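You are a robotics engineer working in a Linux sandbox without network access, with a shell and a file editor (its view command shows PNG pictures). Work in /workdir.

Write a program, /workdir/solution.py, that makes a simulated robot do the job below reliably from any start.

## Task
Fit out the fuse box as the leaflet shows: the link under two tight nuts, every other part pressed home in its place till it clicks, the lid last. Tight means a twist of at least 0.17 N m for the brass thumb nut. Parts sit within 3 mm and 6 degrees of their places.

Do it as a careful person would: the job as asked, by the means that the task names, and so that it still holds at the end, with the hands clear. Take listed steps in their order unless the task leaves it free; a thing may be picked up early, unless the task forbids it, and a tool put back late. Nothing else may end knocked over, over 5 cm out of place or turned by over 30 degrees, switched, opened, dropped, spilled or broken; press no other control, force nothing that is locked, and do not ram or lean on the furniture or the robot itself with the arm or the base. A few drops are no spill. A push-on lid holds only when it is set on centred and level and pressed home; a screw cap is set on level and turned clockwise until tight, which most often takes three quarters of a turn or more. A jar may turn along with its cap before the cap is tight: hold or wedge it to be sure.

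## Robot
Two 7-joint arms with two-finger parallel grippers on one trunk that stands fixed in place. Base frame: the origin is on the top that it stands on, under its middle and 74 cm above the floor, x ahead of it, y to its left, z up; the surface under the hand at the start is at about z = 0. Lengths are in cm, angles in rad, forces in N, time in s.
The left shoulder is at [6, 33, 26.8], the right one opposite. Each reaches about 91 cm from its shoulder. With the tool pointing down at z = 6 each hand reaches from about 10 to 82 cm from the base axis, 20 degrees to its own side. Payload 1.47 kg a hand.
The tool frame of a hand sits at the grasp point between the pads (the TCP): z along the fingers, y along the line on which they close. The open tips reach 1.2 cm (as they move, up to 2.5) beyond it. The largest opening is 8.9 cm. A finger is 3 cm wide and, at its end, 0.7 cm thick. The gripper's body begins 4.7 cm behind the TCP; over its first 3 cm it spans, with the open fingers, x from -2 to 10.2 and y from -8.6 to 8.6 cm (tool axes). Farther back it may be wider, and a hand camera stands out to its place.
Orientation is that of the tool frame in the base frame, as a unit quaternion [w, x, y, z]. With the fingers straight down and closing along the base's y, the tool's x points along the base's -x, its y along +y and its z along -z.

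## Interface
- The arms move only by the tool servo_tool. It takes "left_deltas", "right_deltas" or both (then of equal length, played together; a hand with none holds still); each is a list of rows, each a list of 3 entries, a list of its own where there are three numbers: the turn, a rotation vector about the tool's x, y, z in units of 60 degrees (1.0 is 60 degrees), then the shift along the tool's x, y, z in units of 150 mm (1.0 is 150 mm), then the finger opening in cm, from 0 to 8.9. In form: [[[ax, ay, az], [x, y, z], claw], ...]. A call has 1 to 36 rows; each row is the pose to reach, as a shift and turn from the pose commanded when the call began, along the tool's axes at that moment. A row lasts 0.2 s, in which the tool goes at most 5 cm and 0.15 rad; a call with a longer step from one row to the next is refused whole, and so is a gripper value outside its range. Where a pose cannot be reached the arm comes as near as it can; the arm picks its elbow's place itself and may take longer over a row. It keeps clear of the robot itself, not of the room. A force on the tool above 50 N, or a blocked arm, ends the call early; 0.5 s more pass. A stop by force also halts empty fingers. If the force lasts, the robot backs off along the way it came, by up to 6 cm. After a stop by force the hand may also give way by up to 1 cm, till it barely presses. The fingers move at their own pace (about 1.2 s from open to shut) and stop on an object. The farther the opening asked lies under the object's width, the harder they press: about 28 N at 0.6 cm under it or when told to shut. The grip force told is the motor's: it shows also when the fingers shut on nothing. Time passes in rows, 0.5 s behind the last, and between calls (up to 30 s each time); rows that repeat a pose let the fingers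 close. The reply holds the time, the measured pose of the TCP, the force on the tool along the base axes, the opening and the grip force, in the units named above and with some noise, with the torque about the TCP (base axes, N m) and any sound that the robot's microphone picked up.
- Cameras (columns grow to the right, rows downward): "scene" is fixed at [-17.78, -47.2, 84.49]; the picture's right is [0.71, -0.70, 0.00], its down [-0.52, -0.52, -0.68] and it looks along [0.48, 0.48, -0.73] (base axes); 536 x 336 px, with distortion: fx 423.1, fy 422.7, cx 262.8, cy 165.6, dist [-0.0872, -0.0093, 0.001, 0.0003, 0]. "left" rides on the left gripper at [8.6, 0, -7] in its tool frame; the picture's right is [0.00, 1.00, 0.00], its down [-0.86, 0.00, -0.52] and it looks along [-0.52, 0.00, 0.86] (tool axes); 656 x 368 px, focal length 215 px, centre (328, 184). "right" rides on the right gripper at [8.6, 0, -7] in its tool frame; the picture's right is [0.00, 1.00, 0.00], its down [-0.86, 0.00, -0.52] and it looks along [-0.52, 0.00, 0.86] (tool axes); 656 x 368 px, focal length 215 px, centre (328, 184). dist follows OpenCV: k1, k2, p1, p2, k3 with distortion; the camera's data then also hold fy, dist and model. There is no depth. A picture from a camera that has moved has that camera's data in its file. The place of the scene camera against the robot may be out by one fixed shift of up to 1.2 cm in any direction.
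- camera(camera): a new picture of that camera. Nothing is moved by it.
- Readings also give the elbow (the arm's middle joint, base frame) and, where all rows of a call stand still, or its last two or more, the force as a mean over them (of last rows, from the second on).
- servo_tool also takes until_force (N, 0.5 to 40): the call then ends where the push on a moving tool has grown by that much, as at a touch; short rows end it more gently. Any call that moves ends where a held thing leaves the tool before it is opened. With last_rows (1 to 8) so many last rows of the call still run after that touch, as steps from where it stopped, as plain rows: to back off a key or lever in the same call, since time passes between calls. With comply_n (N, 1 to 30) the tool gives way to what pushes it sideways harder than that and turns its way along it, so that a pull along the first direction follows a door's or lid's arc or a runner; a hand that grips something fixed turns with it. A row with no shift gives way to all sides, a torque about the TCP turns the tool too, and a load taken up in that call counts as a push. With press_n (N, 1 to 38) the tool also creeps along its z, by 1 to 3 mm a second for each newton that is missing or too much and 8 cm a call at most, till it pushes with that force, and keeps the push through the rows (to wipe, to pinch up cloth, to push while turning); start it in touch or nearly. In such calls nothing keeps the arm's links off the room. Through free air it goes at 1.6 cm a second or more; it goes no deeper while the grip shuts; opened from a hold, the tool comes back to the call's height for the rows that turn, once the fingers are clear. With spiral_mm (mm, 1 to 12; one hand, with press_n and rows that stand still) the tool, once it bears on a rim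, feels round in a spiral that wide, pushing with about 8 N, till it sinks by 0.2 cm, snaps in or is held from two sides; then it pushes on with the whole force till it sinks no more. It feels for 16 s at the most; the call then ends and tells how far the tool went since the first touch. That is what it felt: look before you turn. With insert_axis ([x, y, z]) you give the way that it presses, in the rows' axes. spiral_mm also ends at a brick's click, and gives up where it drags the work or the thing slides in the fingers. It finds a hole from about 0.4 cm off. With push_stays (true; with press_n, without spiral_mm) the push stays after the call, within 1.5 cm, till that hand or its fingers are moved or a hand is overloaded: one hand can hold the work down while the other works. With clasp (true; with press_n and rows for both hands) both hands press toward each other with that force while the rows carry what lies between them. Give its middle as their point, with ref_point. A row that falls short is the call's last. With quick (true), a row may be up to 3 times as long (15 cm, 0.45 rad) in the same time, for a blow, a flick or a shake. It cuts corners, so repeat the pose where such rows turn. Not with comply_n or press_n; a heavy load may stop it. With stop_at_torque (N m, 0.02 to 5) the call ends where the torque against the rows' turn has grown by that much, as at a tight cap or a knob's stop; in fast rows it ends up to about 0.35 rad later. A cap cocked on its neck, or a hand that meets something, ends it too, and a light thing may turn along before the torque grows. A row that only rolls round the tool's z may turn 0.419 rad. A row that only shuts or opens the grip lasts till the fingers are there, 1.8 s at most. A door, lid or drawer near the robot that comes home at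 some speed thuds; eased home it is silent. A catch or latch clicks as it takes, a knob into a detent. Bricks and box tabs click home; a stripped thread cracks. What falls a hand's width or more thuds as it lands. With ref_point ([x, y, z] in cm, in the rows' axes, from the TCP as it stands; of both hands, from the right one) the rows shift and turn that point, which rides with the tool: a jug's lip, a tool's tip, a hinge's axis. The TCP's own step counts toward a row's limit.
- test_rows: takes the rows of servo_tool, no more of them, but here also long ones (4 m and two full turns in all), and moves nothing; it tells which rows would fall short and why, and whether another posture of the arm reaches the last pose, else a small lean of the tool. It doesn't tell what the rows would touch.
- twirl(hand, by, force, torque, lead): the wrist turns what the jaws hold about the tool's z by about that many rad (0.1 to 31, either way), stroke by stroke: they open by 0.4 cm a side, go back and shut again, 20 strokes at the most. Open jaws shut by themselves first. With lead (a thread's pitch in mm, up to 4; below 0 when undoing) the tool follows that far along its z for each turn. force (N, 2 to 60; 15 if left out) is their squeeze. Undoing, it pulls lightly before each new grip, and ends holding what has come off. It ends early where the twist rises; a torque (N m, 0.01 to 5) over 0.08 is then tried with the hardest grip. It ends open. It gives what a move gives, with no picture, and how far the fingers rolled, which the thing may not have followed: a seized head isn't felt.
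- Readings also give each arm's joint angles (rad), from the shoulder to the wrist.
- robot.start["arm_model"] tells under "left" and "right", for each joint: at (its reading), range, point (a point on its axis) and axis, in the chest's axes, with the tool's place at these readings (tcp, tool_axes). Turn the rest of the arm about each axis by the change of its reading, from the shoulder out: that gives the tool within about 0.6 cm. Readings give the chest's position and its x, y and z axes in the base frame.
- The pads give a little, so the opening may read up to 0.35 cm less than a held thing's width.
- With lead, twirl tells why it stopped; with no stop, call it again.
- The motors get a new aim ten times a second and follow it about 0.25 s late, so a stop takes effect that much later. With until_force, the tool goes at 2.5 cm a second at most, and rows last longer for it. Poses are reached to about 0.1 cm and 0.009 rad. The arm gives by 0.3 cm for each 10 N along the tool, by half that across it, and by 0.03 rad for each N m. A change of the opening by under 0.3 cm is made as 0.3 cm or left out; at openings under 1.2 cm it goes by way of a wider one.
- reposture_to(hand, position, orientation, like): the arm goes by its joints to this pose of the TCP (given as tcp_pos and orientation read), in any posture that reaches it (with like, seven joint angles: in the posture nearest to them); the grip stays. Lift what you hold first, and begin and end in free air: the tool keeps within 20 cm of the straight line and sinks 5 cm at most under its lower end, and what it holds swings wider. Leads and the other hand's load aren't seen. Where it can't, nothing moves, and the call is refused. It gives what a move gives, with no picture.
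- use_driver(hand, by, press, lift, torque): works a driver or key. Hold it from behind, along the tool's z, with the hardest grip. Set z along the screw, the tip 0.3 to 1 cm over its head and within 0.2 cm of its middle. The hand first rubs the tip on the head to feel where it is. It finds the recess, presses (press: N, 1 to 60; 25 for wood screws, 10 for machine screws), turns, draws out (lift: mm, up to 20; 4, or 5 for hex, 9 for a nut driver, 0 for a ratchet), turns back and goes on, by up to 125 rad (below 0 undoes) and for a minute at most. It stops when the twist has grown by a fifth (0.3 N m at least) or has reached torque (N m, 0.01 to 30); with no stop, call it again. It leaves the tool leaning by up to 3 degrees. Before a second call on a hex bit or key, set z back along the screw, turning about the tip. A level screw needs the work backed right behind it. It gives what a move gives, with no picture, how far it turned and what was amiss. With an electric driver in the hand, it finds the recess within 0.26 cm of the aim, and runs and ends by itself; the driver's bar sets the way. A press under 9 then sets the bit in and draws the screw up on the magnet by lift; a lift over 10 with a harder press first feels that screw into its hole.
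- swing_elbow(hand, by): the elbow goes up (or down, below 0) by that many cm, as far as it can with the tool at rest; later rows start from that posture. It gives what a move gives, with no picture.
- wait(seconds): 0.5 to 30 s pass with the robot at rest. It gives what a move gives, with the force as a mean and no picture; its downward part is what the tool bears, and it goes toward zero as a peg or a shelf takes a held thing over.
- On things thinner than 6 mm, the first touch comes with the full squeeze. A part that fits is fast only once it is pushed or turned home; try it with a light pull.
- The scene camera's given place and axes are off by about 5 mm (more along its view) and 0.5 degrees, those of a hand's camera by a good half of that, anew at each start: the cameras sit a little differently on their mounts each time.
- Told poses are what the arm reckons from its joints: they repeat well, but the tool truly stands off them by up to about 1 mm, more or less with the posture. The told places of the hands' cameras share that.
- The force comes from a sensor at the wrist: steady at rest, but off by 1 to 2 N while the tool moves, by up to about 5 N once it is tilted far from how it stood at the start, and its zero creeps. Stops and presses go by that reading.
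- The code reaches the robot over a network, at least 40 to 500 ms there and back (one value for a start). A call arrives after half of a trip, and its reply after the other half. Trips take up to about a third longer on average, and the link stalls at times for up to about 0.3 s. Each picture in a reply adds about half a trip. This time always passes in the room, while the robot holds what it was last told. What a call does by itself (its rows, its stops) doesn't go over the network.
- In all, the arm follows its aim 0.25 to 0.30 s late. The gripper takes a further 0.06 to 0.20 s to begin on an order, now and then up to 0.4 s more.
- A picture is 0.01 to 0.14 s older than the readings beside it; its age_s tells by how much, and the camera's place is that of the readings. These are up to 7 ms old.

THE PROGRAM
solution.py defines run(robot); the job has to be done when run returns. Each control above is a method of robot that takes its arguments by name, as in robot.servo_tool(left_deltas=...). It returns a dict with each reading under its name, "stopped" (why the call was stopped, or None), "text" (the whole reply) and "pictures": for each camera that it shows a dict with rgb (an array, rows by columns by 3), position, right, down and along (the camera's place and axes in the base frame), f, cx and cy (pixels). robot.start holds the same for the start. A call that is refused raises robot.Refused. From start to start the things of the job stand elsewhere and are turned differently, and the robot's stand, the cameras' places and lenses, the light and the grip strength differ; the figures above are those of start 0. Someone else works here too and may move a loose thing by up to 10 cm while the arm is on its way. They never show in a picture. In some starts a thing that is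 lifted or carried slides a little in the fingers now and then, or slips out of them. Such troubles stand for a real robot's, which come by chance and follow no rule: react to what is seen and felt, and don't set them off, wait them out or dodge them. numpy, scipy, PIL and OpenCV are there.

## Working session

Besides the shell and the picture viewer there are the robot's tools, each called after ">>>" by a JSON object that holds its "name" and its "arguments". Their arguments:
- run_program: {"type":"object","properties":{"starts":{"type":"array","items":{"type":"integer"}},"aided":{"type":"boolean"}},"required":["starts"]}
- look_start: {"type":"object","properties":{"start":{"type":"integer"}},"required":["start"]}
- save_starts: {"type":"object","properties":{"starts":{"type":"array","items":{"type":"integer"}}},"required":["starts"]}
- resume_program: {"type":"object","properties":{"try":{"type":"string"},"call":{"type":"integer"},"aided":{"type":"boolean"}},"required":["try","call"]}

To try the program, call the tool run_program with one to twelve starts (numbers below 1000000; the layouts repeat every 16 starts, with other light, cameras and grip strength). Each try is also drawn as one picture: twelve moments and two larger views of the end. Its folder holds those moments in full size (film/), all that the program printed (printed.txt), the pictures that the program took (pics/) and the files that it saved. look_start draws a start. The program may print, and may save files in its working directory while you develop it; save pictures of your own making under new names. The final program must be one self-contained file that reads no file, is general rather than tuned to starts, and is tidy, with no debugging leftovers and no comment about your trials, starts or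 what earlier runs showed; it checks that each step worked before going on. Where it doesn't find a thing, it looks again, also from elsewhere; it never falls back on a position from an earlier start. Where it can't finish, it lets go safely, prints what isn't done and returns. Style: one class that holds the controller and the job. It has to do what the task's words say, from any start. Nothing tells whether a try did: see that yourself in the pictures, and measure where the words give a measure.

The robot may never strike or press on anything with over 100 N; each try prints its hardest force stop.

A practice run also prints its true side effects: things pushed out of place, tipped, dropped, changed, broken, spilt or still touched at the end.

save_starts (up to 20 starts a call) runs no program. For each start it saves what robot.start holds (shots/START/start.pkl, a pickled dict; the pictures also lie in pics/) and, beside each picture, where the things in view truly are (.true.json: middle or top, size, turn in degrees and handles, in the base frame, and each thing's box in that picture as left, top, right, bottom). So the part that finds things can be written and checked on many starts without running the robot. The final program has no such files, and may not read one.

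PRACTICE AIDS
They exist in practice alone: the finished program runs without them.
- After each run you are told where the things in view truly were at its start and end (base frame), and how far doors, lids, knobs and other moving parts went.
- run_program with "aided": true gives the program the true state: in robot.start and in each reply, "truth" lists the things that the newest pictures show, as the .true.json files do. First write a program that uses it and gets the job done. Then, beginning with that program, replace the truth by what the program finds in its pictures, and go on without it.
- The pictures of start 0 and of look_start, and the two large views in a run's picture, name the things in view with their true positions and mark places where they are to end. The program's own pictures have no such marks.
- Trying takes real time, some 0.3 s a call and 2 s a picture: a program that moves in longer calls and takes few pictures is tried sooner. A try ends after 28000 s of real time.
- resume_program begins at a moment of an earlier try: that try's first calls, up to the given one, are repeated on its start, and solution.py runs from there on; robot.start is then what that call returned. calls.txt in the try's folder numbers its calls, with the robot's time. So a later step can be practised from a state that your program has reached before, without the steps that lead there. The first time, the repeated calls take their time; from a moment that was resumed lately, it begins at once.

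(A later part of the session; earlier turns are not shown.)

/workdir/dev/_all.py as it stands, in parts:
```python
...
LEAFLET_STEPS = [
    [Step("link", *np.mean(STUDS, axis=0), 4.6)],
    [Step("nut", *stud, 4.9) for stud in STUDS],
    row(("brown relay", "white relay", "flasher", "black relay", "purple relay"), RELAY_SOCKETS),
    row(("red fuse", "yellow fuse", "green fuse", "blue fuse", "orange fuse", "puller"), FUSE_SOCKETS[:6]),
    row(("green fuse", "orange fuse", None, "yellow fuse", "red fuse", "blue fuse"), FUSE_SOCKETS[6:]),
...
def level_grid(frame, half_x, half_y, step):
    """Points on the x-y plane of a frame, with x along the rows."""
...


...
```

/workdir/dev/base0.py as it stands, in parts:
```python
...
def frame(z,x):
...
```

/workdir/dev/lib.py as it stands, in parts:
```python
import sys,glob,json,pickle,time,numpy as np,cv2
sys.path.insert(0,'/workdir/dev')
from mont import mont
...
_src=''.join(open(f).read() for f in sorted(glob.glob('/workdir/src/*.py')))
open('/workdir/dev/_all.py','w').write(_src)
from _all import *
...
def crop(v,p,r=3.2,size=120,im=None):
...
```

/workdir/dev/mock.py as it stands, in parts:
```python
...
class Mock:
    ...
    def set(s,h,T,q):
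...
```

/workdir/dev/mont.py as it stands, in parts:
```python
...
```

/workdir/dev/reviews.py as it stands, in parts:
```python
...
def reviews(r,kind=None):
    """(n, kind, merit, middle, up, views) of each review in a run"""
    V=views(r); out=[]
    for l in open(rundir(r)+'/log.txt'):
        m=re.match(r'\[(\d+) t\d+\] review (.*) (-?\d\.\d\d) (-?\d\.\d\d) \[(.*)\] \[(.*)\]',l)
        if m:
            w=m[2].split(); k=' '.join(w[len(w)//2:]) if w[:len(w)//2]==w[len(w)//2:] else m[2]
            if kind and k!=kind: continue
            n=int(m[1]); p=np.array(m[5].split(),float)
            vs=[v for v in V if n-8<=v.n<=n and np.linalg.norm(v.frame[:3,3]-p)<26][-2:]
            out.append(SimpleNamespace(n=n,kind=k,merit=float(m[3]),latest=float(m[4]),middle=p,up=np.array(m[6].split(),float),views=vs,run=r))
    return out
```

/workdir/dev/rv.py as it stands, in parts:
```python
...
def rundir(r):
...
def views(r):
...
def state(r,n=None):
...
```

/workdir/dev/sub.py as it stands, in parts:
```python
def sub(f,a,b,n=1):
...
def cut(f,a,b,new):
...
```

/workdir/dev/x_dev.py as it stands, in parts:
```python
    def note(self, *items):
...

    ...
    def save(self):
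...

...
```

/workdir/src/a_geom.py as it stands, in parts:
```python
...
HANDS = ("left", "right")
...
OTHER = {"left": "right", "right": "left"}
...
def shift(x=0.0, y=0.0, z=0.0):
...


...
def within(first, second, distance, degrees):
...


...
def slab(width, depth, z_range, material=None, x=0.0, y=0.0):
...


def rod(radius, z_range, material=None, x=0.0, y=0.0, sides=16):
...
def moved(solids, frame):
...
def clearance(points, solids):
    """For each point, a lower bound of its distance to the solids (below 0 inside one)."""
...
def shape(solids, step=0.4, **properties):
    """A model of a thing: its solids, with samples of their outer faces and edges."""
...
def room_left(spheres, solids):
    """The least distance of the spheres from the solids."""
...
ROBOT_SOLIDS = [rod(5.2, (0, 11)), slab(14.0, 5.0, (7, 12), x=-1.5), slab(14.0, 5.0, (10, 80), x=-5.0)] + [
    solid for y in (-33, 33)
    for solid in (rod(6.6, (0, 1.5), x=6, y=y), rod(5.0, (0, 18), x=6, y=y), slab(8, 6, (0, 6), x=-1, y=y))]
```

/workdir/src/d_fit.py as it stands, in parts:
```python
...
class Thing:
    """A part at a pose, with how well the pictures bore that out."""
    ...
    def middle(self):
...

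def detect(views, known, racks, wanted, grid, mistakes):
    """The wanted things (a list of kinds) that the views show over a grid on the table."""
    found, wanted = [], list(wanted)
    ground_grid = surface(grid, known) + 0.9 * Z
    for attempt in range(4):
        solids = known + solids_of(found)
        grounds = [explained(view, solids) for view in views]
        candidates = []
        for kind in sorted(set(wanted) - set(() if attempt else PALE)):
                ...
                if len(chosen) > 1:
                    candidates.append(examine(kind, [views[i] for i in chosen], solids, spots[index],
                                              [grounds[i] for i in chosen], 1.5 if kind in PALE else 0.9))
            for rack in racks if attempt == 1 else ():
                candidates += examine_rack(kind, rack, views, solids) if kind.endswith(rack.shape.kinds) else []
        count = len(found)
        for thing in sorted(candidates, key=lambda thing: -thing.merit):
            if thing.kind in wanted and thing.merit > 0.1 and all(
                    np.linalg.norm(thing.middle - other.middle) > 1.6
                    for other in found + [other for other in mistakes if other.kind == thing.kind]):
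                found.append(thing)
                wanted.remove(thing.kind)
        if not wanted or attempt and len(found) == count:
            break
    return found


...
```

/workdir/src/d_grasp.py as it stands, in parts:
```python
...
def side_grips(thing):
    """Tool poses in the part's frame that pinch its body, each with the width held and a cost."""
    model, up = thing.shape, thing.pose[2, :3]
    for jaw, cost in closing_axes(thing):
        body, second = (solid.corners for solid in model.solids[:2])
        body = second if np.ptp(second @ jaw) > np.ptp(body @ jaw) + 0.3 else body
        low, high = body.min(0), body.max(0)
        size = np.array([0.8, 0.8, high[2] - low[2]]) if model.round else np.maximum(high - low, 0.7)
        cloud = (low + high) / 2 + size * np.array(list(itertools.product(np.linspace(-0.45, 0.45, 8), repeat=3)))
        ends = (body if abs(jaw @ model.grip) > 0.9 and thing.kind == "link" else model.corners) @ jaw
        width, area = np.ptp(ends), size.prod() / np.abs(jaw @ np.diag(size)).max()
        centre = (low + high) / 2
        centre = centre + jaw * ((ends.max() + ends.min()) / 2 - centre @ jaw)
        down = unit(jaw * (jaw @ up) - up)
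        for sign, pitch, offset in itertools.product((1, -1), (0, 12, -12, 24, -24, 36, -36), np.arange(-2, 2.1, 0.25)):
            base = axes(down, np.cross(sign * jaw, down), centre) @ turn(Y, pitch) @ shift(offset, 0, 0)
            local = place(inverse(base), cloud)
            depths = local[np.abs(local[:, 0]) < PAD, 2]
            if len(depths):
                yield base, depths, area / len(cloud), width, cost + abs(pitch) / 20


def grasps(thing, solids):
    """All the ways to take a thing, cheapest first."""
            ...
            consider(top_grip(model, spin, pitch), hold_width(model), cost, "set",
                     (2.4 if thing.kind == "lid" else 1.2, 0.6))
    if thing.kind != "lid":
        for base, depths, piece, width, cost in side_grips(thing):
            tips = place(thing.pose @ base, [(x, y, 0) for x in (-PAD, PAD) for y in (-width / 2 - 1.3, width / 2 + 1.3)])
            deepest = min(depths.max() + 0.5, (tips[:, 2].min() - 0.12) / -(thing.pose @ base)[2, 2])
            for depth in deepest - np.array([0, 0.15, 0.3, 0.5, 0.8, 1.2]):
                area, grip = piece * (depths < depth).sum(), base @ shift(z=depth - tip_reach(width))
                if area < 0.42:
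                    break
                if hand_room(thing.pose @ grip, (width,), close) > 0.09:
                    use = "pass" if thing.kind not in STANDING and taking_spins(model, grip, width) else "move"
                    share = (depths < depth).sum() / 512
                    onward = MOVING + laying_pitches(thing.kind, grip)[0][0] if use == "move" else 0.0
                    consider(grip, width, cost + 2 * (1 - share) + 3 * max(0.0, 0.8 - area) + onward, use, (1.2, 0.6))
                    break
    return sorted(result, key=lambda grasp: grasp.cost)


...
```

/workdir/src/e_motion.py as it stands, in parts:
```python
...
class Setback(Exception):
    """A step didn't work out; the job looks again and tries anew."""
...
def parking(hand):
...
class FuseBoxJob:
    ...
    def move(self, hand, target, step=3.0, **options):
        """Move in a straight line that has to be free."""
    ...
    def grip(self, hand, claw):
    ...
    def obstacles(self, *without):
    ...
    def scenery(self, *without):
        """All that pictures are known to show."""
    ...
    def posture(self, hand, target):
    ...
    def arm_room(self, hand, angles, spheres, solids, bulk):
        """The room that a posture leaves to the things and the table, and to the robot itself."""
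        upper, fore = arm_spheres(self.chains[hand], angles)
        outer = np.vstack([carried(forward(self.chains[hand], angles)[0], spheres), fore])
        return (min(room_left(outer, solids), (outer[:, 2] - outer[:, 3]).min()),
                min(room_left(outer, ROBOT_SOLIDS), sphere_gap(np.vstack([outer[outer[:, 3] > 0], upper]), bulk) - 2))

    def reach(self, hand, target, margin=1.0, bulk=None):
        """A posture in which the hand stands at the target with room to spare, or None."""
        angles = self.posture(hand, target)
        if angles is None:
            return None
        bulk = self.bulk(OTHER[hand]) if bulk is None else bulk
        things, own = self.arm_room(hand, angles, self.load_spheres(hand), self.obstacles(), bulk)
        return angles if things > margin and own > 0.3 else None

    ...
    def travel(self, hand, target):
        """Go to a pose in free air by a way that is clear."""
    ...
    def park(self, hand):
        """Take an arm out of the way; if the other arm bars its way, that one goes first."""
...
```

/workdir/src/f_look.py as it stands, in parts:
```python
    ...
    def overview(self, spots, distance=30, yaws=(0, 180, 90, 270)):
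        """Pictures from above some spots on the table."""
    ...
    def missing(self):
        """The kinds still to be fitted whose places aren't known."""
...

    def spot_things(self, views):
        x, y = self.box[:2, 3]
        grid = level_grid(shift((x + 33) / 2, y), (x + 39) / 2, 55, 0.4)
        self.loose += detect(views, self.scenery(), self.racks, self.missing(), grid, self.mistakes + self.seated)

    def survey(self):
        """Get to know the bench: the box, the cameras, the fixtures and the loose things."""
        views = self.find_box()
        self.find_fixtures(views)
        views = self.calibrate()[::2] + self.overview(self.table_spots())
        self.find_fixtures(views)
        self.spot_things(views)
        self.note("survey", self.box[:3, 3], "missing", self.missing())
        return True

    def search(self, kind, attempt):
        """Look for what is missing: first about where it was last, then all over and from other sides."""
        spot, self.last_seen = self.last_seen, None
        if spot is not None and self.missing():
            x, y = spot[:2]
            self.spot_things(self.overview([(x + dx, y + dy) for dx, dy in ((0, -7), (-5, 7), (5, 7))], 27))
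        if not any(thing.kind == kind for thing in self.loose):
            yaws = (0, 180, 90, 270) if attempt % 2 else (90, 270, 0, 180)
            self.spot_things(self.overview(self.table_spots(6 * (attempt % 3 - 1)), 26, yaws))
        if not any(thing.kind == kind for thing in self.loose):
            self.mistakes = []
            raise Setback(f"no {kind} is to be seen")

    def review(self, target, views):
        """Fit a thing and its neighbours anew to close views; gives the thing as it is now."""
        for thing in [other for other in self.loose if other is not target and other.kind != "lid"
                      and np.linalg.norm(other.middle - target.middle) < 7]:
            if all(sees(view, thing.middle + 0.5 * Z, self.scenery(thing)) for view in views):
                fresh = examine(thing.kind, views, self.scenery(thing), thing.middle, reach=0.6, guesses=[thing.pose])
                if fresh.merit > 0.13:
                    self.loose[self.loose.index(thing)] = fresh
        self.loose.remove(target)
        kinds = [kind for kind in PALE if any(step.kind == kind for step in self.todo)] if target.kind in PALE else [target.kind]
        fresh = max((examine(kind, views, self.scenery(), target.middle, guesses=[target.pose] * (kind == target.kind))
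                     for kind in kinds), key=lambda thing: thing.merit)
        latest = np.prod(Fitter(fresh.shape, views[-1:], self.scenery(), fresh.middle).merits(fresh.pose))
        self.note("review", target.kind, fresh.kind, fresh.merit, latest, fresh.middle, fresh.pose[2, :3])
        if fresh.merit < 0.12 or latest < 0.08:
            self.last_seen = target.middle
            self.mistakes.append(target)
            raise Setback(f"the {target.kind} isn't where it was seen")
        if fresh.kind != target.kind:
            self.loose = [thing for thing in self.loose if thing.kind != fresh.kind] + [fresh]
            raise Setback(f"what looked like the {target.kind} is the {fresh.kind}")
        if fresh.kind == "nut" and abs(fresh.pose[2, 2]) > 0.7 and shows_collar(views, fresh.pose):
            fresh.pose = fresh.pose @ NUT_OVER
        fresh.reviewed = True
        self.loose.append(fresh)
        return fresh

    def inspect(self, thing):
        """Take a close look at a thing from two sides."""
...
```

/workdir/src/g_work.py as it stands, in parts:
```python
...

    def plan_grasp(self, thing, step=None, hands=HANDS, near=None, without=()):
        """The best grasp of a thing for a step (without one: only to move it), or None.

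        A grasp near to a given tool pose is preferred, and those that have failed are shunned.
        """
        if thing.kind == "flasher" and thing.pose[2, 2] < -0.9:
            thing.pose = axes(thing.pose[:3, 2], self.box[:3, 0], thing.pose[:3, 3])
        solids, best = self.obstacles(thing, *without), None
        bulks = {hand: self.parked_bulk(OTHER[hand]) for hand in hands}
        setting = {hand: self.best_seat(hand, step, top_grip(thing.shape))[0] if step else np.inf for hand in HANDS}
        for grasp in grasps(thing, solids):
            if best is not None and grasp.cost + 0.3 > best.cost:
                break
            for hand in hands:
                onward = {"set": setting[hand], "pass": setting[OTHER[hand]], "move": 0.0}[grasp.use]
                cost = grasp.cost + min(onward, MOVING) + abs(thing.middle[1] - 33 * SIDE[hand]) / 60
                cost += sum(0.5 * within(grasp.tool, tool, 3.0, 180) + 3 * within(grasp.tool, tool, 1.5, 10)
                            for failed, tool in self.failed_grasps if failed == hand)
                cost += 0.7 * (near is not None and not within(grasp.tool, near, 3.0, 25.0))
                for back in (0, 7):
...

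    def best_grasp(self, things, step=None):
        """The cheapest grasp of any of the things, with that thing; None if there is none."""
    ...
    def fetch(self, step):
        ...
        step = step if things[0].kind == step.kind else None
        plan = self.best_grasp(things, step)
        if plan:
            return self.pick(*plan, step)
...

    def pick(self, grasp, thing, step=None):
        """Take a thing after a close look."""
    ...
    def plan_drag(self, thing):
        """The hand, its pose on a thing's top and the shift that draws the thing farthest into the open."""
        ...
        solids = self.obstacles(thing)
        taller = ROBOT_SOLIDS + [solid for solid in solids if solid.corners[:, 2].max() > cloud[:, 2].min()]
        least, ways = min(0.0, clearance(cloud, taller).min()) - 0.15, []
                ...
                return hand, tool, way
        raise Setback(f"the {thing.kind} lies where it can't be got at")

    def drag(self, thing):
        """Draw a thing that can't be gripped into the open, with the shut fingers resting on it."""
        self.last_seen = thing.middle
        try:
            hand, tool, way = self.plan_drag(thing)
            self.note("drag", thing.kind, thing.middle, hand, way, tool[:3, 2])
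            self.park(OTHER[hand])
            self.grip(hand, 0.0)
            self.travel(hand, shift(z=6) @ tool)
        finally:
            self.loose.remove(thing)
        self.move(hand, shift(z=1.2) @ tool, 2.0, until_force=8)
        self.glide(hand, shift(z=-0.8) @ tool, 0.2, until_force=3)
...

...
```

```bash
cd /workdir && cat > /tmp/e3.py <<'E'
import sys; sys.path.insert(0,'/workdir/dev')
from sub import sub,cut
sub('a_geom.py','''slab(8, 6, (0, 6), x=-1, y=y))]
''','''slab(8, 6, (0, 6), x=-1, y=y))]
KEEP_OUT = ROBOT_SOLIDS + [rod(7.0, (3.1, 18), x=7.5, y=y) for y in (-33, 33)]
''')
sub('e_motion.py','min(room_left(outer, ROBOT_SOLIDS),','min(room_left(outer, KEEP_OUT),')
W='g_work.py'
sub(W,'''        solids, best = self.obstacles(thing, *without), None
''','''        solids, best = self.obstacles(thing, *without), None
        failed = self.failures_at(thing)
''')
sub(W,'for grasp in grasps(thing, solids):','for grasp in grasps(thing, solids + KEEP_OUT):')
sub(W,'''                cost += sum(0.5 * within(grasp.tool, tool, 3.0, 180) + 3 * within(grasp.tool, tool, 1.5, 10)
                            for failed, tool in self.failed_grasps if failed == hand)
''','''                for other, tool in failed:
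                    alike = (np.abs(np.diag(tool[:3, :3].T @ grasp.tool[:3, :3])) > 0.97).all()
                    cost += 2 * alike + (other == hand) * (0.5 + 2 * within(grasp.tool, tool, 1.5, 10))
''')
sub(W,'''    def plan_grasp(self, thing, step=None''','''    def failures_at(self, thing):
        return [failed for failed in self.failed_grasps if np.linalg.norm(failed[1][:3, 3] - thing.middle) < 4]

    def plan_grasp(self, thing, step=None''')
cut(W,'        plan = self.best_grasp(things, step)\n','    def pick(self','''        grasp, thing = self.best_grasp(things, step) or (None, things[0])
        if grasp and len(self.failures_at(thing)) < 3:
            return self.pick(grasp, thing, step)
        if not thing.reviewed:
            return self.inspect(thing)
        near = [other for other in self.loose if other is not thing and len(self.failures_at(other)) < 3
                and clearance(thing.middle[None], moved([other.shape.hull], other.pose))[0] < 4.5]
        neighbour = near and self.plan_grasp(thing, without=near) and self.best_grasp(near)
        if neighbour:
            return self.pick(*neighbour)
        drag = self.plan_drag(thing)
        if drag:
            return self.drag(thing, *drag)
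        if grasp:
            return self.pick(grasp, thing, step)
        self.loose.remove(thing)
        self.last_seen = thing.middle
        raise Setback(f"the {thing.kind} lies where it can't be got at")

''')
sub(W,'taller = ROBOT_SOLIDS + [','taller = moved(KEEP_OUT, shift(z=-3.1)) + ROBOT_SOLIDS + [')
sub(W,'''        raise Setback(f"the {thing.kind} lies where it can't be got at")

    def drag(self, thing):''','''        return None

    def drag(self, thing, hand, tool, way):''')
cut(W,'''        self.last_seen = thing.middle
        try:
            hand, tool, way''','        self.move(hand, shift(z=1.2) @ tool, 2.0, until_force=8)','''        self.note("drag", thing.kind, thing.middle, hand, way, tool[:3, 2])
        self.failed_grasps, self.last_seen = [], thing.middle
        self.park(OTHER[hand])
        self.grip(hand, 0.0)
        self.travel(hand, shift(z=6) @ tool)
        self.loose.remove(thing)
''')
G='d_grasp.py'
sub(G,'''        for sign, pitch, offset in itertools.product((1, -1), (0, 12, -12, 24, -24, 36, -36), np.arange(-2, 2.1, 0.25)):
''','''        pitches, far = ((0,), 0.5) if jaw is Z else ((0, 12, -12, 24, -24, 36, -36), 2.0)
        for sign, pitch, offset in itertools.product((1, -1), pitches, np.arange(-far, far + 0.1, 0.25)):
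''')
sub(G,'''                if area < 0.42:
''','''                if area < 0.42 or abs(base[2, 1]) > 0.9 and depth < 0.2:
''')
sub(G,'3 * max(0.0, 0.8 - area)','6 * max(0.0, 0.8 - area)')
L='f_look.py'
cut(L,'    def spot_things(self, views):','    def survey(self):','''    def spot_things(self, views, spot=None, reach=0.0):
        """Add what the views show of the missing things, all over the table or within reach of a spot."""
        x, y = self.box[:2, 3]
        grid = (level_grid(shift((x + 33) / 2, y), (x + 39) / 2, 55, 0.4) if spot is None
                else level_grid(shift(*spot[:2]), reach, reach, 0.4))
        if self.missing() and len(views) > 1:
            found = detect(views, self.scenery(), self.racks, self.missing(), grid, self.mistakes + self.loose + self.seated)
            self.note("spotted", [(thing.kind, thing.middle.round(1).tolist(), round(thing.merit, 2)) for thing in found] if len(found) < 4 else len(found), "missing", len(self.missing()) - len(found))
            self.loose += found

''')
sub(L,'''            self.spot_things(self.overview([(x + dx, y + dy) for dx, dy in ((0, -7), (-5, 7), (5, 7))], 27))
        if not any(thing.kind == kind for thing in self.loose):
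''','''            self.spot_things(self.overview([(x + dx, y + dy) for dx, dy in ((0, -7), (-5, 7), (5, 7))], 27), spot, 26)
        if self.missing():
''')
sub(L,'''        self.loose.append(fresh)
        return fresh
''','''        self.loose.append(fresh)
        self.spot_things(views, fresh.middle, 7)
        return fresh
''')
sub('d_fit.py','''                    np.linalg.norm(thing.middle - other.middle) > 1.6
                    for other in found + [other for other in mistakes if other.kind == thing.kind]):''','''                    np.linalg.norm(thing.middle - other.middle) > 1.6
                    for other in found + [other for other in excluded if other.kind == thing.kind]):''')
sub('d_fit.py','wanted, grid, mistakes):','wanted, grid, excluded):')
E
./py /tmp/e3.py && ./mk dev/x_dev.py dev/x_run.py && cat > /tmp/p5.py <<'E'
from rv import *
from mock import *
np.set_printoptions(precision=1,suppress=True,linewidth=200)
steps=[s for g in LEAFLET_STEPS for s in g]
for r in sys.argv[1:]:
    j=state(r,62); j.note=lambda *a:0; t0=time.time(); o=[]
    for h in HANDS: j.robot.set(h,parking(h),j.posture(h,parking(h)))
    j.readings=j.robot.r
    for s in steps:
        things=[t for t in j.loose if t.kind==s.kind]
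        if not things: o.append(s.kind+' MISSING'); continue
        p=j.best_grasp(things,s); t=p[1] if p else things[0]
        if not p or p[0].cost>5:
            d=None if p else j.plan_drag(t)
            o.append(f'{s.kind}{t.middle}:'+(f'{p[0].hand[0]} {p[0].use} {p[0].cost:.1f}' if p else f'NONE drag={d and d[2]}'))
        j.loose.remove(t); j.seated.append(Thing(s.kind,j.box@s.seat))
    print(r,j.box[:2,3],f'{time.time()-t0:.0f}s',' | '.join(o))
E
./py /tmp/p5.py 028_start51 027_start36 027_start43 028_start55 & ./py /tmp/p5.py 027_start33 027_start34 027_start41 027_start44 028_start54; wait
```

```text
2230 solution.py
028_start51 [35. 13.] 13s nut[14.2 29.8  0.8]:NONE drag=[4.3 1.2 0. ] | green fuse[  8.5 -10.8   0.4]:r move 12.1 | green fuse[25.3  6.7  0.9]:NONE drag=[-3.4  0.9  0. ] | orange fuse[10.9  4.8  0.4]:l pass 5.4 | yellow fuse[21.6 25.6  0.4]:r move 9.2 | red fuse[ 38.7 -17.7   0.4]:r move 6.7
027_start36 [ 35.  -17.1] 12s link[14.1 -0.8 -0.5]:r move 23.9 | green fuse[ 47.2 -24.7   0.4]:r move 6.4 | orange fuse[ 26.9 -31.2   0.4]:r move 13.7 | green fuse[ 31.3 -54.1   0.4]:r move 8.8 | orange fuse[ 16.1 -37.6   0.4]:r move 17.6 | red fuse[ 13.4 -24.7   0.4]:r move 14.1 | blue fuse[ 35.6 -29.    1.2]:NONE drag=[-1.5 -2.6  0. ]
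027_start43 [35.1 -2. ] 15s nut[ 9.  23.9  0.7]:l move 10.0 | nut[19.5 37.3  0.7]:l move 12.8 | red fuse[ 16.7 -21.5   0.4]:r move 12.5 | yellow fuse[13.1 -8.4  0.4]:l move 8.2 | orange fuse[ 38.6 -18.5   0.2]:r move 10.6 | orange fuse[ 10.4 -20.8   0.4]:r move 13.7 | yellow fuse[45.  -0.4  0.9]:r move 8.2 | red fuse[ 38.5 -14.5   1.2]:NONE drag=[-1.3 -2.2  0. ]
028_start55 [35. 23.] 26s nut[ 8.2 47.4  0.8]:l move 8.3 | purple relay[ 40.2 -12.4   1.4]:r move 9.3 | orange fuse[14.4 15.9  0.4]:r move 8.3 | yellow fuse[ 7.5 15.5  0.4]:l move 11.3 | red fuse[31.2  6.1  0.4]:l move 8.9Traceback (most recent call last):
  File "/tmp/p5.py", line 4, in <module>
    steps=[s for g in LEAFLET_STEPS for s in g]
                      ^^^^^^^^^^^^^
NameError: name 'LEAFLET_STEPS' is not defined
```

```bash
cd /workdir && python3 - <<'E'
s=open('dev/lib.py').read()
s=s.replace("open('/workdir/dev/_all.py','w').write(_src)","if open('/workdir/dev/_all.py').read()!=_src: open('/workdir/dev/_all.py','w').write(_src)")
open('dev/lib.py','w').write(s)
E
cat > sb <<'E'
#!/usr/bin/env bash
# ./sb RUN : setbacks of all starts
for d in runs/$1_start*; do echo "== $d $(tail -1 $d/log.txt | cut -d']' -f1)"; grep -e SETBACK -e Error -e ' drag ' $d/log.txt | sed 's/SETBACK //; s/ t[0-9]*\]/]/; s/  */ /g' | cut -c1-${W:-90} | head -${N:-22}; done
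E
chmod +x sb; cp /tmp/p5.py /tmp/p4.py dev/
```

```text
(no output)
```

>>> {"name": "run_program", "arguments": {"starts": [56,58,61,62,63,67], "aided": true}}

```text
start 56: the program ran to its end; ended at 2926 s after 1295 calls; force stops 0; side effects: none; picture: runs/031_start56/film.png
truly, at the start (base frame, cm): copper link middle [27.4, 29.4, 0.8], turned 156.0 degrees; brass thumb nut middle [33.8, 24.7, 0.8], turned 70.0 degrees; brass thumb nut middle [18.5, 20.2, 0.8], turned 24.0 degrees; brown relay middle [37.5, -11.7, 1.4], turned 108.0 degrees; white relay middle [16.3, -35.0, 1.4], turned 159.0 degrees; round flasher middle [44.7, -23.2, 1.4], turned -68.0 degrees; black relay middle [15.0, -8.1, 1.4], turned 127.0 degrees; purple relay middle [5.6, -13.3, 1.4], turned 61.0 degrees; red fuse middle [34.8, -41.2, 0.5], turned -49.0 degrees; yellow fuse middle [43.5, -2.9, 0.5], turned -9.0 degrees; green fuse middle [9.7, 3.2, 0.5], turned -7.0 degrees; blue fuse middle [28.2, -39.4, 0.5], turned 130.0 degrees; orange fuse middle [32.9, -25.3, 0.5], turned -172.0 degrees; green fuse middle [43.9, 3.5, 0.5], turned -57.0 degrees; orange fuse middle [20.2, -3.2, 1.0], turned 180.0 degrees; yellow fuse middle [14.0, -16.1, 0.5], turned 107.0 degrees
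truly, at the end (base frame, cm): copper link middle [27.8, -4.5, 5.4], turned -90.0 degrees; brass thumb nut middle [30.4, -4.4, 5.6], turned -154.0 degrees; brass thumb nut middle [25.4, -4.4, 5.6], turned 74.0 degrees; brown relay middle [34.8, 11.0, 4.4], turned 90.0 degrees; white relay middle [34.7, 7.0, 4.4], turned -90.0 degrees; round flasher middle [34.7, 3.0, 4.5], turned 88.0 degrees; black relay middle [34.7, -1.0, 4.4], turned -90.0 degrees; purple relay middle [34.8, -5.0, 4.4], turned 90.0 degrees; red fuse middle [30.3, 11.8, 4.1], turned 90.0 degrees; yellow fuse middle [25.5, 4.6, 4.1], turned -90.0 degrees; green fuse middle [25.5, 11.8, 4.1], turned -90.0 degrees; blue fuse middle [25.5, -0.2, 4.1], turned 90.0 degrees; orange fuse middle [30.3, 2.2, 4.1], turned -90.0 degrees; green fuse middle [30.3, 7.0, 4.1], turned -90.0 degrees; orange fuse middle [25.4, 9.4, 4.1], turned 90.0 degrees; yellow fuse middle [30.3, 9.4, 4.1], turned -90.0 degrees
All is fitted.

start 58: the program ran to its end; ended at 2155 s after 908 calls; force stops 0; side effects: none; picture: runs/031_start58/film.png
truly, at the start (base frame, cm): copper link middle [19.5, 24.8, 0.8], turned 60.0 degrees; brass thumb nut middle [46.2, 26.1, 0.8], turned 113.0 degrees; brown relay middle [26.1, -28.7, 1.4], turned 84.0 degrees; white relay middle [58.0, -21.6, 1.4], turned 156.0 degrees; round flasher middle [43.9, -24.7, 2.7], turned -90.0 degrees; black relay middle [12.0, -1.9, 1.4], turned -44.0 degrees; purple relay middle [48.8, -32.6, 1.4], turned 138.0 degrees; red fuse middle [33.2, 0.0, 1.1], turned -90.0 degrees; yellow fuse middle [50.7, -12.2, 0.5], turned 160.0 degrees; green fuse middle [40.6, -33.1, 0.5], turned 53.0 degrees; blue fuse middle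 [50.2, -21.5, 0.5], turned -84.0 degrees; orange fuse middle [14.7, -20.9, 0.5], turned 51.0 degrees; green fuse middle [18.7, -12.5, 0.5], turned -114.0 degrees; orange fuse middle [50.3, 2.0, 0.5], turned -112.0 degrees; yellow fuse middle [31.4, -27.2, 0.5], turned -174.0 degrees; red fuse middle [38.2, -22.4, 0.5], turned 40.0 degrees
truly, at the end (base frame, cm): copper link middle [32.9, 5.7, 5.4], turned 90.0 degrees; brass thumb nut middle [30.4, 5.6, 5.6], turned -52.0 degrees; brass thumb nut middle [35.4, 5.6, 5.6], turned -92.0 degrees; brown relay middle [39.8, 21.0, 4.4], turned -90.0 degrees; white relay middle [39.8, 17.0, 4.4], turned 90.0 degrees; round flasher middle [43.9, -24.7, 2.7], turned -90.0 degrees; black relay middle [39.8, 9.0, 4.4], turned -90.0 degrees; purple relay middle [39.7, 5.0, 4.4], turned 90.0 degrees; red fuse middle [33.2, 0.0, 1.1], turned -90.0 degrees; yellow fuse middle [50.7, -12.2, 0.5], turned 160.0 degrees; green fuse middle [40.6, -33.1, 0.5], turned 53.0 degrees; blue fuse middle [50.2, -21.5, 0.5], turned -84.0 degrees; orange fuse middle [14.7, -20.9, 0.5], turned 51.0 degrees; green fuse middle [18.7, -12.5, 0.5], turned -114.0 degrees; orange fuse middle [50.3, 2.0, 0.5], turned -112.0 degrees; yellow fuse middle [31.4, -27.2, 0.5], turned -174.0 degrees
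Not done: flasher, red fuse, yellow fuse, green fuse, blue fuse, orange fuse, puller, green fuse, orange fuse, yellow fuse, red fuse, blue fuse, lid.

start 61: the program ran to its end; ended at 2308 s after 947 calls; force stops 0; side effects: none; picture: runs/031_start61/film.png
truly, at the start (base frame, cm): copper link middle [19.4, 11.6, 0.8], turned 109.0 degrees; brass thumb nut middle [21.4, 17.9, 0.8], turned -158.0 degrees; brass thumb nut middle [38.5, 25.2, 0.8], turned 128.0 degrees; brown relay middle [45.4, 5.2, 1.8], turned 34.0 degrees; white relay middle [47.8, -5.4, 1.4], turned -85.0 degrees; round flasher middle [31.1, -32.5, 1.4], turned 115.0 degrees; black relay middle [45.1, 12.7, 1.8], turned 0.0 degrees; red fuse middle [17.5, 1.0, 0.5], turned -128.0 degrees; yellow fuse middle [20.1, -9.2, 0.5], turned 122.0 degrees; green fuse middle [60.9, -22.6, 0.5], turned -172.0 degrees; blue fuse middle [53.7, -32.3, 0.5], turned 45.0 degrees; orange fuse middle [11.9, -9.3, 0.5], turned -177.0 degrees; green fuse middle [22.2, -33.6, 0.5], turned -25.0 degrees; orange fuse middle [35.9, -38.8, 0.5], turned 98.0 degrees; yellow fuse middle [24.2, -17.7, 0.5], turned 158.0 degrees; red fuse middle [54.8, -24.7, 0.5], turned -115.0 degrees
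truly, at the end (base frame, cm): copper link middle [32.9, 0.7, 5.4], turned -90.0 degrees; brass thumb nut middle [30.4, 0.6, 5.6], turned -8.0 degrees; brass thumb nut middle [35.4, 0.6, 5.6], turned -93.0 degrees; brown relay middle [39.8, 16.0, 4.4], turned -90.0 degrees; white relay middle [39.7, 12.0, 4.4], turned 90.0 degrees; round flasher middle [39.7, 8.0, 4.5], turned -89.0 degrees; black relay middle [39.8, 4.0, 4.4], turned -90.0 degrees; purple relay middle [39.7, 0.0, 4.4], turned -90.0 degrees; red fuse middle [30.5, 7.2, 4.1], turned -90.0 degrees; yellow fuse middle [35.2, 14.4, 4.1], turned -90.0 degrees; green fuse middle [30.5, 16.8, 4.1], turned -90.0 degrees; blue fuse middle [35.3, 9.6, 4.1], turned -90.0 degrees; orange fuse middle [30.4, 14.4, 4.1], turned -90.0 degrees; green fuse middle [35.3, 12.0, 4.1], turned -90.0 degrees; orange fuse middle [35.3, 7.2, 4.1], turned -90.0 degrees; yellow fuse middle [30.5, 9.6, 4.1], turned -90.0 degrees
All is fitted.

start 62: the program ran to its end; ended at 963 s after 358 calls; force stops 0; side effects: none; picture: runs/031_start62/film.png
truly, at the start (base frame, cm): copper link middle [21.2, 51.5, 0.8], turned -149.0 degrees; brass thumb nut middle [48.2, 20.6, 0.8], turned 4.0 degrees; brass thumb nut middle [19.9, 16.8, 0.8], turned -56.0 degrees; brown relay middle [46.6, 7.4, 1.4], turned 73.0 degrees; white relay middle [14.7, -22.9, 1.4], turned -18.0 degrees; round flasher middle [40.1, -7.8, 1.4], turned -21.0 degrees; black relay middle [54.4, -15.4, 1.4], turned 155.0 degrees; purple relay middle [15.4, -13.6, 1.4], turned -11.0 degrees; red fuse middle [20.0, -6.3, 0.5], turned -159.0 degrees; yellow fuse middle [25.4, -1.6, 0.5], turned 93.0 degrees; green fuse middle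 [50.9, -6.1, 0.5], turned -136.0 degrees; blue fuse middle [26.1, 9.5, 1.3], turned -177.0 degrees; orange fuse middle [31.1, -29.2, 0.5], turned -133.0 degrees; green fuse middle [29.5, -2.9, 0.5], turned -32.0 degrees; orange fuse middle [20.8, -28.4, 0.5], turned -43.0 degrees; yellow fuse middle [15.4, 9.1, 0.5], turned 144.0 degrees
truly, at the end (base frame, cm): copper link middle [32.9, 5.7, 5.4], turned 90.0 degrees; brass thumb nut middle [35.4, 5.6, 5.6], turned 79.0 degrees; brass thumb nut middle [30.4, 5.6, 5.6], turned 10.0 degrees; brown relay middle [39.7, 21.0, 4.4], turned -90.0 degrees; white relay middle [39.8, 17.0, 4.4], turned 90.0 degrees; round flasher middle [38.8, -8.8, 1.4], turned 171.0 degrees; black relay middle [54.4, -15.4, 1.4], turned 155.0 degrees; purple relay middle [15.4, -13.6, 1.4], turned -11.0 degrees; red fuse middle [20.0, -6.3, 0.5], turned -159.0 degrees; yellow fuse middle [25.4, -1.6, 0.5], turned 93.0 degrees; green fuse middle [50.9, -6.1, 0.5], turned -136.0 degrees; blue fuse middle [26.1, 9.5, 1.3], turned -177.0 degrees; orange fuse middle [31.1, -29.2, 0.5], turned -133.0 degrees; green fuse middle [29.5, -2.9, 0.5], turned -32.0 degrees; orange fuse middle [20.8, -28.4, 0.5], turned -43.0 degrees; yellow fuse middle [15.4, 9.1, 0.5], turned 144.0 degrees
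Not done: flasher, black relay, purple relay, red fuse, yellow fuse, green fuse, blue fuse, orange fuse, puller, green fuse, orange fuse, yellow fuse, red fuse, blue fuse, lid.

start 63: the program ran to its end; ended at 2087 s after 961 calls; force stops 0; side effects: none; picture: runs/031_start63/film.png
truly, at the start (base frame, cm): copper link middle [5.9, 18.3, 0.8], turned -46.0 degrees; brass thumb nut middle [21.9, 27.9, 0.8], turned -71.0 degrees; brass thumb nut middle [25.9, 47.4, 0.8], turned -31.0 degrees; brown relay middle [48.8, 10.9, 1.4], turned -145.0 degrees; white relay middle [48.4, 18.8, 1.4], turned 89.0 degrees; round flasher middle [12.5, -6.3, 1.4], turned 113.0 degrees; black relay middle [38.9, -10.1, 1.4], turned 171.0 degrees; purple relay middle [49.8, -1.2, 1.4], turned -116.0 degrees; red fuse middle [53.7, -21.4, 0.5], turned 178.0 degrees; yellow fuse middle [39.0, -21.0, 0.5], turned 175.0 degrees; green fuse middle [24.9, 9.6, 1.0], turned 180.0 degrees; blue fuse middle [49.3, -30.8, 0.5], turned -121.0 degrees; orange fuse middle [39.7, -31.1, 0.5], turned -133.0 degrees; green fuse middle [29.1, 0.2, 1.3], turned -80.0 degrees; orange fuse middle [36.8, -1.9, 0.5], turned 40.0 degrees; yellow fuse middle [25.5, -34.3, 0.5], turned 61.0 degrees
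truly, at the end (base frame, cm): copper link middle [32.9, 5.5, 5.4], turned 90.0 degrees; brass thumb nut middle [30.4, 5.6, 5.6], turned 35.0 degrees; brass thumb nut middle [35.4, 5.6, 5.6], turned 101.0 degrees; brown relay middle [39.8, 21.0, 4.4], turned -90.0 degrees; white relay middle [39.8, 17.0, 4.4], turned -90.0 degrees; round flasher middle [39.7, 13.0, 4.5], turned 90.0 degrees; black relay middle [39.8, 9.0, 4.4], turned 90.0 degrees; purple relay middle [39.8, 5.0, 4.4], turned 90.0 degrees; green fuse middle [30.5, 21.8, 4.1], turned -90.0 degrees; blue fuse middle [35.3, 14.6, 4.1], turned -90.0 degrees; orange fuse middle [35.3, 12.2, 4.1], turned -90.0 degrees; green fuse middle [35.3, 17.0, 4.1], turned 90.0 degrees; orange fuse middle [30.5, 19.4, 4.1], turned -90.0 degrees; yellow fuse middle [30.4, 14.6, 4.1], turned -90.0 degrees; red fuse middle [30.5, 12.2, 4.1], turned -90.0 degrees; blue fuse middle [30.5, 9.8, 4.1], turned -90.0 degrees
All is fitted.

start 67: the program ran to its end; ended at 2438 s after 1061 calls; force stops 0; side effects: none; picture: runs/031_start67/film.png
truly, at the start (base frame, cm): copper link middle [14.6, 21.2, 0.8], turned -102.0 degrees; brass thumb nut middle [32.6, 33.0, 0.8], turned 77.0 degrees; brass thumb nut middle [14.2, 29.7, 0.8], turned -92.0 degrees; brown relay middle [33.6, -1.7, 1.4], turned 65.0 degrees; white relay middle [48.6, 15.7, 1.4], turned -51.0 degrees; round flasher middle [53.3, -24.3, 1.4], turned -72.0 degrees; black relay middle [22.8, -13.9, 1.4], turned 65.0 degrees; purple relay middle [57.3, -14.4, 1.4], turned -102.0 degrees; red fuse middle [38.8, -17.7, 0.5], turned -20.0 degrees; yellow fuse middle [29.2, -29.5, 0.5], turned -60.0 degrees; green fuse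 middle [8.5, -10.8, 0.5], turned 94.0 degrees; blue fuse middle [18.6, 3.8, 0.5], turned 114.0 degrees; orange fuse middle [38.2, -27.9, 0.5], turned -82.0 degrees; green fuse middle [25.3, 6.7, 1.0], turned 180.0 degrees; orange fuse middle [10.9, 4.8, 0.5], turned -7.0 degrees; yellow fuse middle [21.6, 25.5, 0.5], turned -76.0 degrees
truly, at the end (base frame, cm): copper link middle [32.9, 5.7, 5.4], turned -90.0 degrees; brass thumb nut middle [35.4, 5.6, 5.6], turned 134.0 degrees; brass thumb nut middle [30.4, 5.6, 5.6], turned 11.0 degrees; brown relay middle [39.8, 21.0, 4.4], turned -90.0 degrees; white relay middle [39.8, 17.0, 4.4], turned -90.0 degrees; round flasher middle [39.7, 13.0, 4.5], turned -89.0 degrees; black relay middle [39.8, 9.0, 4.4], turned -90.0 degrees; purple relay middle [39.8, 5.0, 4.4], turned 90.0 degrees; red fuse middle [30.5, 12.2, 4.1], turned -90.0 degrees; green fuse middle [35.3, 17.0, 4.1], turned -90.0 degrees; blue fuse middle [35.3, 14.6, 4.1], turned -90.0 degrees; orange fuse middle [35.3, 12.2, 4.1], turned -90.0 degrees; green fuse middle [30.5, 21.8, 4.1], turned -90.0 degrees; orange fuse middle [30.5, 19.4, 4.1], turned -90.0 degrees; yellow fuse middle [30.5, 14.6, 4.1], turned -90.0 degrees; blue fuse middle [30.5, 9.8, 4.1], turned -90.0 degrees
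All is fitted.
```

```bash
cd /workdir; ./sb 031; W=170 ./lg 031 58 | grep -i flasher | head -24; W=170 ./lg 031 62 | tail -22
```

```text
== runs/031_start56 [1286 t2915
[729] the puller isn't where it was seen
[758] no puller is to be seen
[786] the puller isn't where it was seen
[816] no puller is to be seen
[846] the puller isn't where it was seen
[873] no puller is to be seen
[999] drag orange fuse [20.27 -3.11 0.85] right [-3.38 0.91 0. ] [ 0. 0. -1.]
== runs/031_start58 [905 t2143
[380] the flasher isn't where it was seen
[408] no flasher is to be seen
[432] no flasher is to be seen
[453] no flasher is to be seen
[478] the flasher isn't where it was seen
[508] no flasher is to be seen
[530] no flasher is to be seen
[553] no flasher is to be seen
[576] no flasher is to be seen
[597] no flasher is to be seen
[688] the flasher isn't where it was seen
[715] no flasher is to be seen
[738] no flasher is to be seen
[759] no flasher is to be seen
[780] no flasher is to be seen
[803] no flasher is to be seen
[824] no flasher is to be seen
[854] the flasher isn't where it was seen
[883] no flasher is to be seen
[905] no flasher is to be seen
== runs/031_start61 [941 t2294
== runs/031_start62 [354 t923
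[328] drag flasher [40.13 -7.87 1.42] right [-1.06 -1.06 0. ] [ 0. 0. -1.]
[354] there is no free spot for the flasher
[354] there is no free spot for the flasher
[354] there is no free spot for the flasher
[354] there is no free spot for the flasher
[354] there is no free spot for the flasher
[354] there is no free spot for the flasher
[354] there is no free spot for the flasher
[354] there is no free spot for the flasher
[354] there is no free spot for the flasher
[354] there is no free spot for the flasher
[354] there is no free spot for the flasher
[354] there is no free spot for the flasher
[354] there is no free spot for the flasher
[354] there is no free spot for the flasher
[354] there is no free spot for the flasher
[354] there is no free spot for the flasher
[354] there is no free spot for the flasher
[354] there is no free spot for the flasher
[354] there is no free spot for the flasher
[354] there is no free spot for the flasher
[354] there is no free spot for the flasher
== runs/031_start63 [953 t2074
== runs/031_start67 [1056 t2426
[172] the nut lies where it can't be got at
[394] the flasher isn't where it was seen
[774] drag green fuse [25.31 6.66 0.9 ] left [-3.5 0. 0. ] [ 0. 0. -1.]
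[52 t97] survey [35.05 13. 0.01] missing ['white relay', 'flasher']
[339 t926] spotted [('flasher', [43.9, -24.7, 2.5], np.float64(0.13))] missing 0
[380 t1008] review flasher flasher 0.09 0.10 [ 43.85 -24.68 2.28] [-0.08 -0.05 -1. ]
[380 t1008] SETBACK the flasher isn't where it was seen
[408 t1071] SETBACK no flasher is to be seen
[432 t1118] SETBACK no flasher is to be seen
[453 t1166] SETBACK no flasher is to be seen
[474 t1210] spotted [('flasher', [48.9, -32.6, 1.2], np.float64(0.11))] missing 0
[478 t1222] review flasher flasher 0.08 0.11 [ 48.92 -32.82 1.31] [0.02 1. 0.07]
[478 t1222] SETBACK the flasher isn't where it was seen
[508 t1297] SETBACK no flasher is to be seen
[530 t1339] SETBACK no flasher is to be seen
[553 t1400] SETBACK no flasher is to be seen
[576 t1437] SETBACK no flasher is to be seen
[597 t1488] SETBACK no flasher is to be seen
[644 t1572] spotted [('flasher', [42.8, -24.3, 2.8], np.float64(0.16))] missing 0
[688 t1654] review flasher flasher 0.08 0.17 [ 43.19 -24.39 3.81] [-0.42 0.05 -0.91]
[688 t1654] SETBACK the flasher isn't where it was seen
[715 t1719] SETBACK no flasher is to be seen
[738 t1759] SETBACK no flasher is to be seen
[759 t1808] SETBACK no flasher is to be seen
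[780 t1852] SETBACK no flasher is to be seen
[803 t1920] SETBACK no flasher is to be seen
[824 t1966] SETBACK no flasher is to be seen
[239 t707] stroke 16.00 None {} True 0.02 [-1. 1.5 0.3] [ 0.02 -0.03 -0. ]
[241 t712] stroke 16.00 0.22 {'stop_at_torque': np.float64(0.2)} False -0.05 [-0.3 -0.3 0.3] [ 0.02 -0.01 0. ]
[243 t718] stroke 16.00 None {} True 0.09 [-0.1 -1.6 0. ] [ 0.02 -0.01 0. ]
[247 t726] top -0.04
[257 t747] review brown relay brown relay 0.30 0.32 [46.6 7.38 1.38] [-0. 1. -0.]
[257 t747] grasp brown relay left pass 3.56 3.95 [47.23 9.36 3. ] [-0.12 -0.39 -0.91]
[268 t766] held brown relay 88.89 85.86 [0.3 0.79] [-0.14 0.01 0.09] [0. 0.06 0. ] ('err', [-0.15, -0.05, 0.17], 68)
[281 t792] gate 0.61
[283 t796] pressed 0.08 True
[291 t807] review white relay white relay 0.15 0.10 [ 14.71 -22.94 1.38] [-0. 1. -0.]
[291 t807] grasp white relay right pass 3.94 3.95 [ 16.77 -23.62 3.01] [-0.56 0.18 -0.81]
[303 t826] held white relay 42.84 40.91 [0.24 0.66] [ 0.05 0.03 -0.04] [ 0. -0.37 -0. ] ('err', [0.02, -0.01, -0.09], 71)
[315 t849] held white relay 29.67 17.31 [0.26 0.73] [0.06 0. 0.09] [-0. -0.06 0. ] ('err', [0.0, 0.04, 0.11], 1)
[318 t855] gate 0.38
[320 t859] pressed -0.24 True
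[328 t875] review flasher flasher 0.15 0.17 [40.13 -7.87 1.42] [ 0.13 0.99 -0. ]
[328 t875] drag flasher [40.13 -7.87 1.42] right [-1.06 -1.06 0. ] [ 0. 0. -1.]
[334 t888] dragged [-0.96 -0.89 -0.04] [0.1 0.8 3.2] None
[341 t896] spotted [('flasher', [38.9, -8.7, 1.4], np.float64(0.16))] missing 0
[349 t912] review flasher flasher 0.17 0.14 [38.87 -8.71 1.42] [-0.38 0.92 0. ]
[349 t912] grasp flasher right move 8.99 3.44 [38.76 -9.21 3.42] [ 0. 0. -1.]
[354 t923] SETBACK there is no free spot for the flasher
```

```bash
cd /workdir && cat > /tmp/s6.py <<'E'
from reviews import *
np.set_printoptions(precision=2,suppress=True,linewidth=200)
import re
def show(r,kind,size=130):
    V=views(r); ims=[]
    for l in open(rundir(r)+'/log.txt'):
        m=re.match(r'\[(\d+) t\d+\] review (.*) (-?\d\.\d\d) (-?\d\.\d\d) \[(.*)\] \[(.*)\]',l)
        if m and m[2].startswith(kind):
            n=int(m[1]); p=np.array(m[5].split(),float)
            vs=[v for v in V if n-8<=v.n<=n and np.linalg.norm(v.frame[:3,3]-p)<32][-2:]
            if len(vs)<2: vs=vs*2
            if not vs: continue
            im=np.hstack([crop(v,p,3.5,size) for v in vs]).copy()
            cv2.putText(im,f'{r[-2:]}:{n} {m[2].split()[-1][:4]} {m[3]} {m[4]}',(2,12),0,0.45,(255,0,0),1); ims.append(im)
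    return ims
ims=[]
for r in ['031_start56','031_start58','031_start61','031_start62','031_start63','031_start67','028_start53','028_start54','028_start55']:
    for k in ('flasher','puller','white relay'): ims+=show(r,k)
while len(ims)%6: ims.append(ims[0]*0)
save('m',np.vstack([np.hstack(ims[i:i+6]) for i in range(0,len(ims),6)]))
E
./py /tmp/s6.py; grep -h -e puller runs/031_start56/log.txt | cut -c1-150;  grep -h -e flasher runs/031_start67/log.txt | cut -c1-150; grep -h survey runs/031*/log.txt runs/028*/log.txt
```

```text
[729 t1719] review puller puller 0.10 0.12 [ 23.32 -30.97   2.47] [ 0.   -0.02 -1.  ]
[729 t1719] SETBACK the puller isn't where it was seen
[758 t1801] SETBACK no puller is to be seen
[777 t1849] spotted [('puller', [23.3, -30.9, 2.5], np.float64(0.15))] missing 0
[786 t1872] review puller puller 0.12 0.14 [ 23.37 -30.96   2.55] [-0.01 -0.03 -1.  ]
[786 t1872] SETBACK the puller isn't where it was seen
[816 t1955] SETBACK no puller is to be seen
[837 t2001] spotted [('puller', [23.4, -31.0, 2.6], np.float64(0.13))] missing 0
[846 t2024] review puller puller 0.12 0.13 [ 23.43 -30.97   2.53] [-0.04 -0.02 -1.  ]
[846 t2024] SETBACK the puller isn't where it was seen
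[873 t2087] SETBACK no puller is to be seen
[894 t2146] spotted [('puller', [23.4, -31.0, 2.5], np.float64(0.15))] missing 0
[900 t2164] review puller puller 0.17 0.32 [ 23.32 -30.93   2.49] [ 0.01 -0.01 -1.  ]
[900 t2164] grasp puller right move 16.27 2.10 [ 23.88 -30.91   4.68] [-0.41 -0.01 -0.91]
[908 t2179] aside puller [31.22 22.97  4.06] [ 0.  0. -1.] [ 0.8  23.05]
[920 t2200] review puller puller 0.14 0.24 [32.93 22.97  2.04] [ 0. -0. -1.]
[920 t2200] grasp puller left set 0.26 2.00 [32.93 22.97  5.25] [-0. -0. -1.]
[930 t2221] held puller 6.88 0.19 [0.22 0.28] [-0.13 -0.04  0.05] [ 0.    1.88 -0.  ] ('err', [-0.14, 2.3, -3.23], 1)
[394 t1097] review flasher puller 0.01 0.01 [ 52.91 -25.08   2.47] [ 0.07  0.1  -0.99]
[394 t1097] SETBACK the flasher isn't where it was seen
[401 t1108] spotted [('flasher', [52.0, -17.6, 1.4], np.float64(0.17))] missing 0
[410 t1133] review flasher flasher 0.23 0.19 [ 51.97 -17.58   1.42] [0.49 0.87 0.  ]
[410 t1133] grasp flasher right pass 1.36 4.02 [ 51.53 -16.99   2.91] [-0. -0. -1.]
[421 t1157] held flasher 57.96 42.13 [0.21 0.72] [-0.33  0.04  0.37] [ 1.23  1.34 -0.5 ] ('err', [-0.16, -0.07, 0.28], 53)
[432 t1181] held flasher 23.25 2.99 [0.18 0.64] [-0.02 -0.03  0.28] [-0.   -2.91  0.  ] ('err', [0.03, 0.01, 0.04], 1)
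[51 t102] survey [30.02  3.02  0.01] missing []
[52 t97] survey [35.05 13.    0.01] missing ['white relay', 'flasher']
[51 t106] survey [35.01  8.09  0.02] missing []
[52 t91] survey [34.99 12.92  0.01] missing []
[51 t100] survey [34.99 13.08  0.08] missing []
[51 t100] survey [35.02 12.97  0.02] missing []
[51 t100] survey [34.99 13.04  0.04] missing []
[51 t98] survey [34.97  3.05  0.01] missing []
[50 t104] survey [ 35.04 -26.99   0.05] missing []
[54 t102] survey [35.   23.03  0.02] missing []
```

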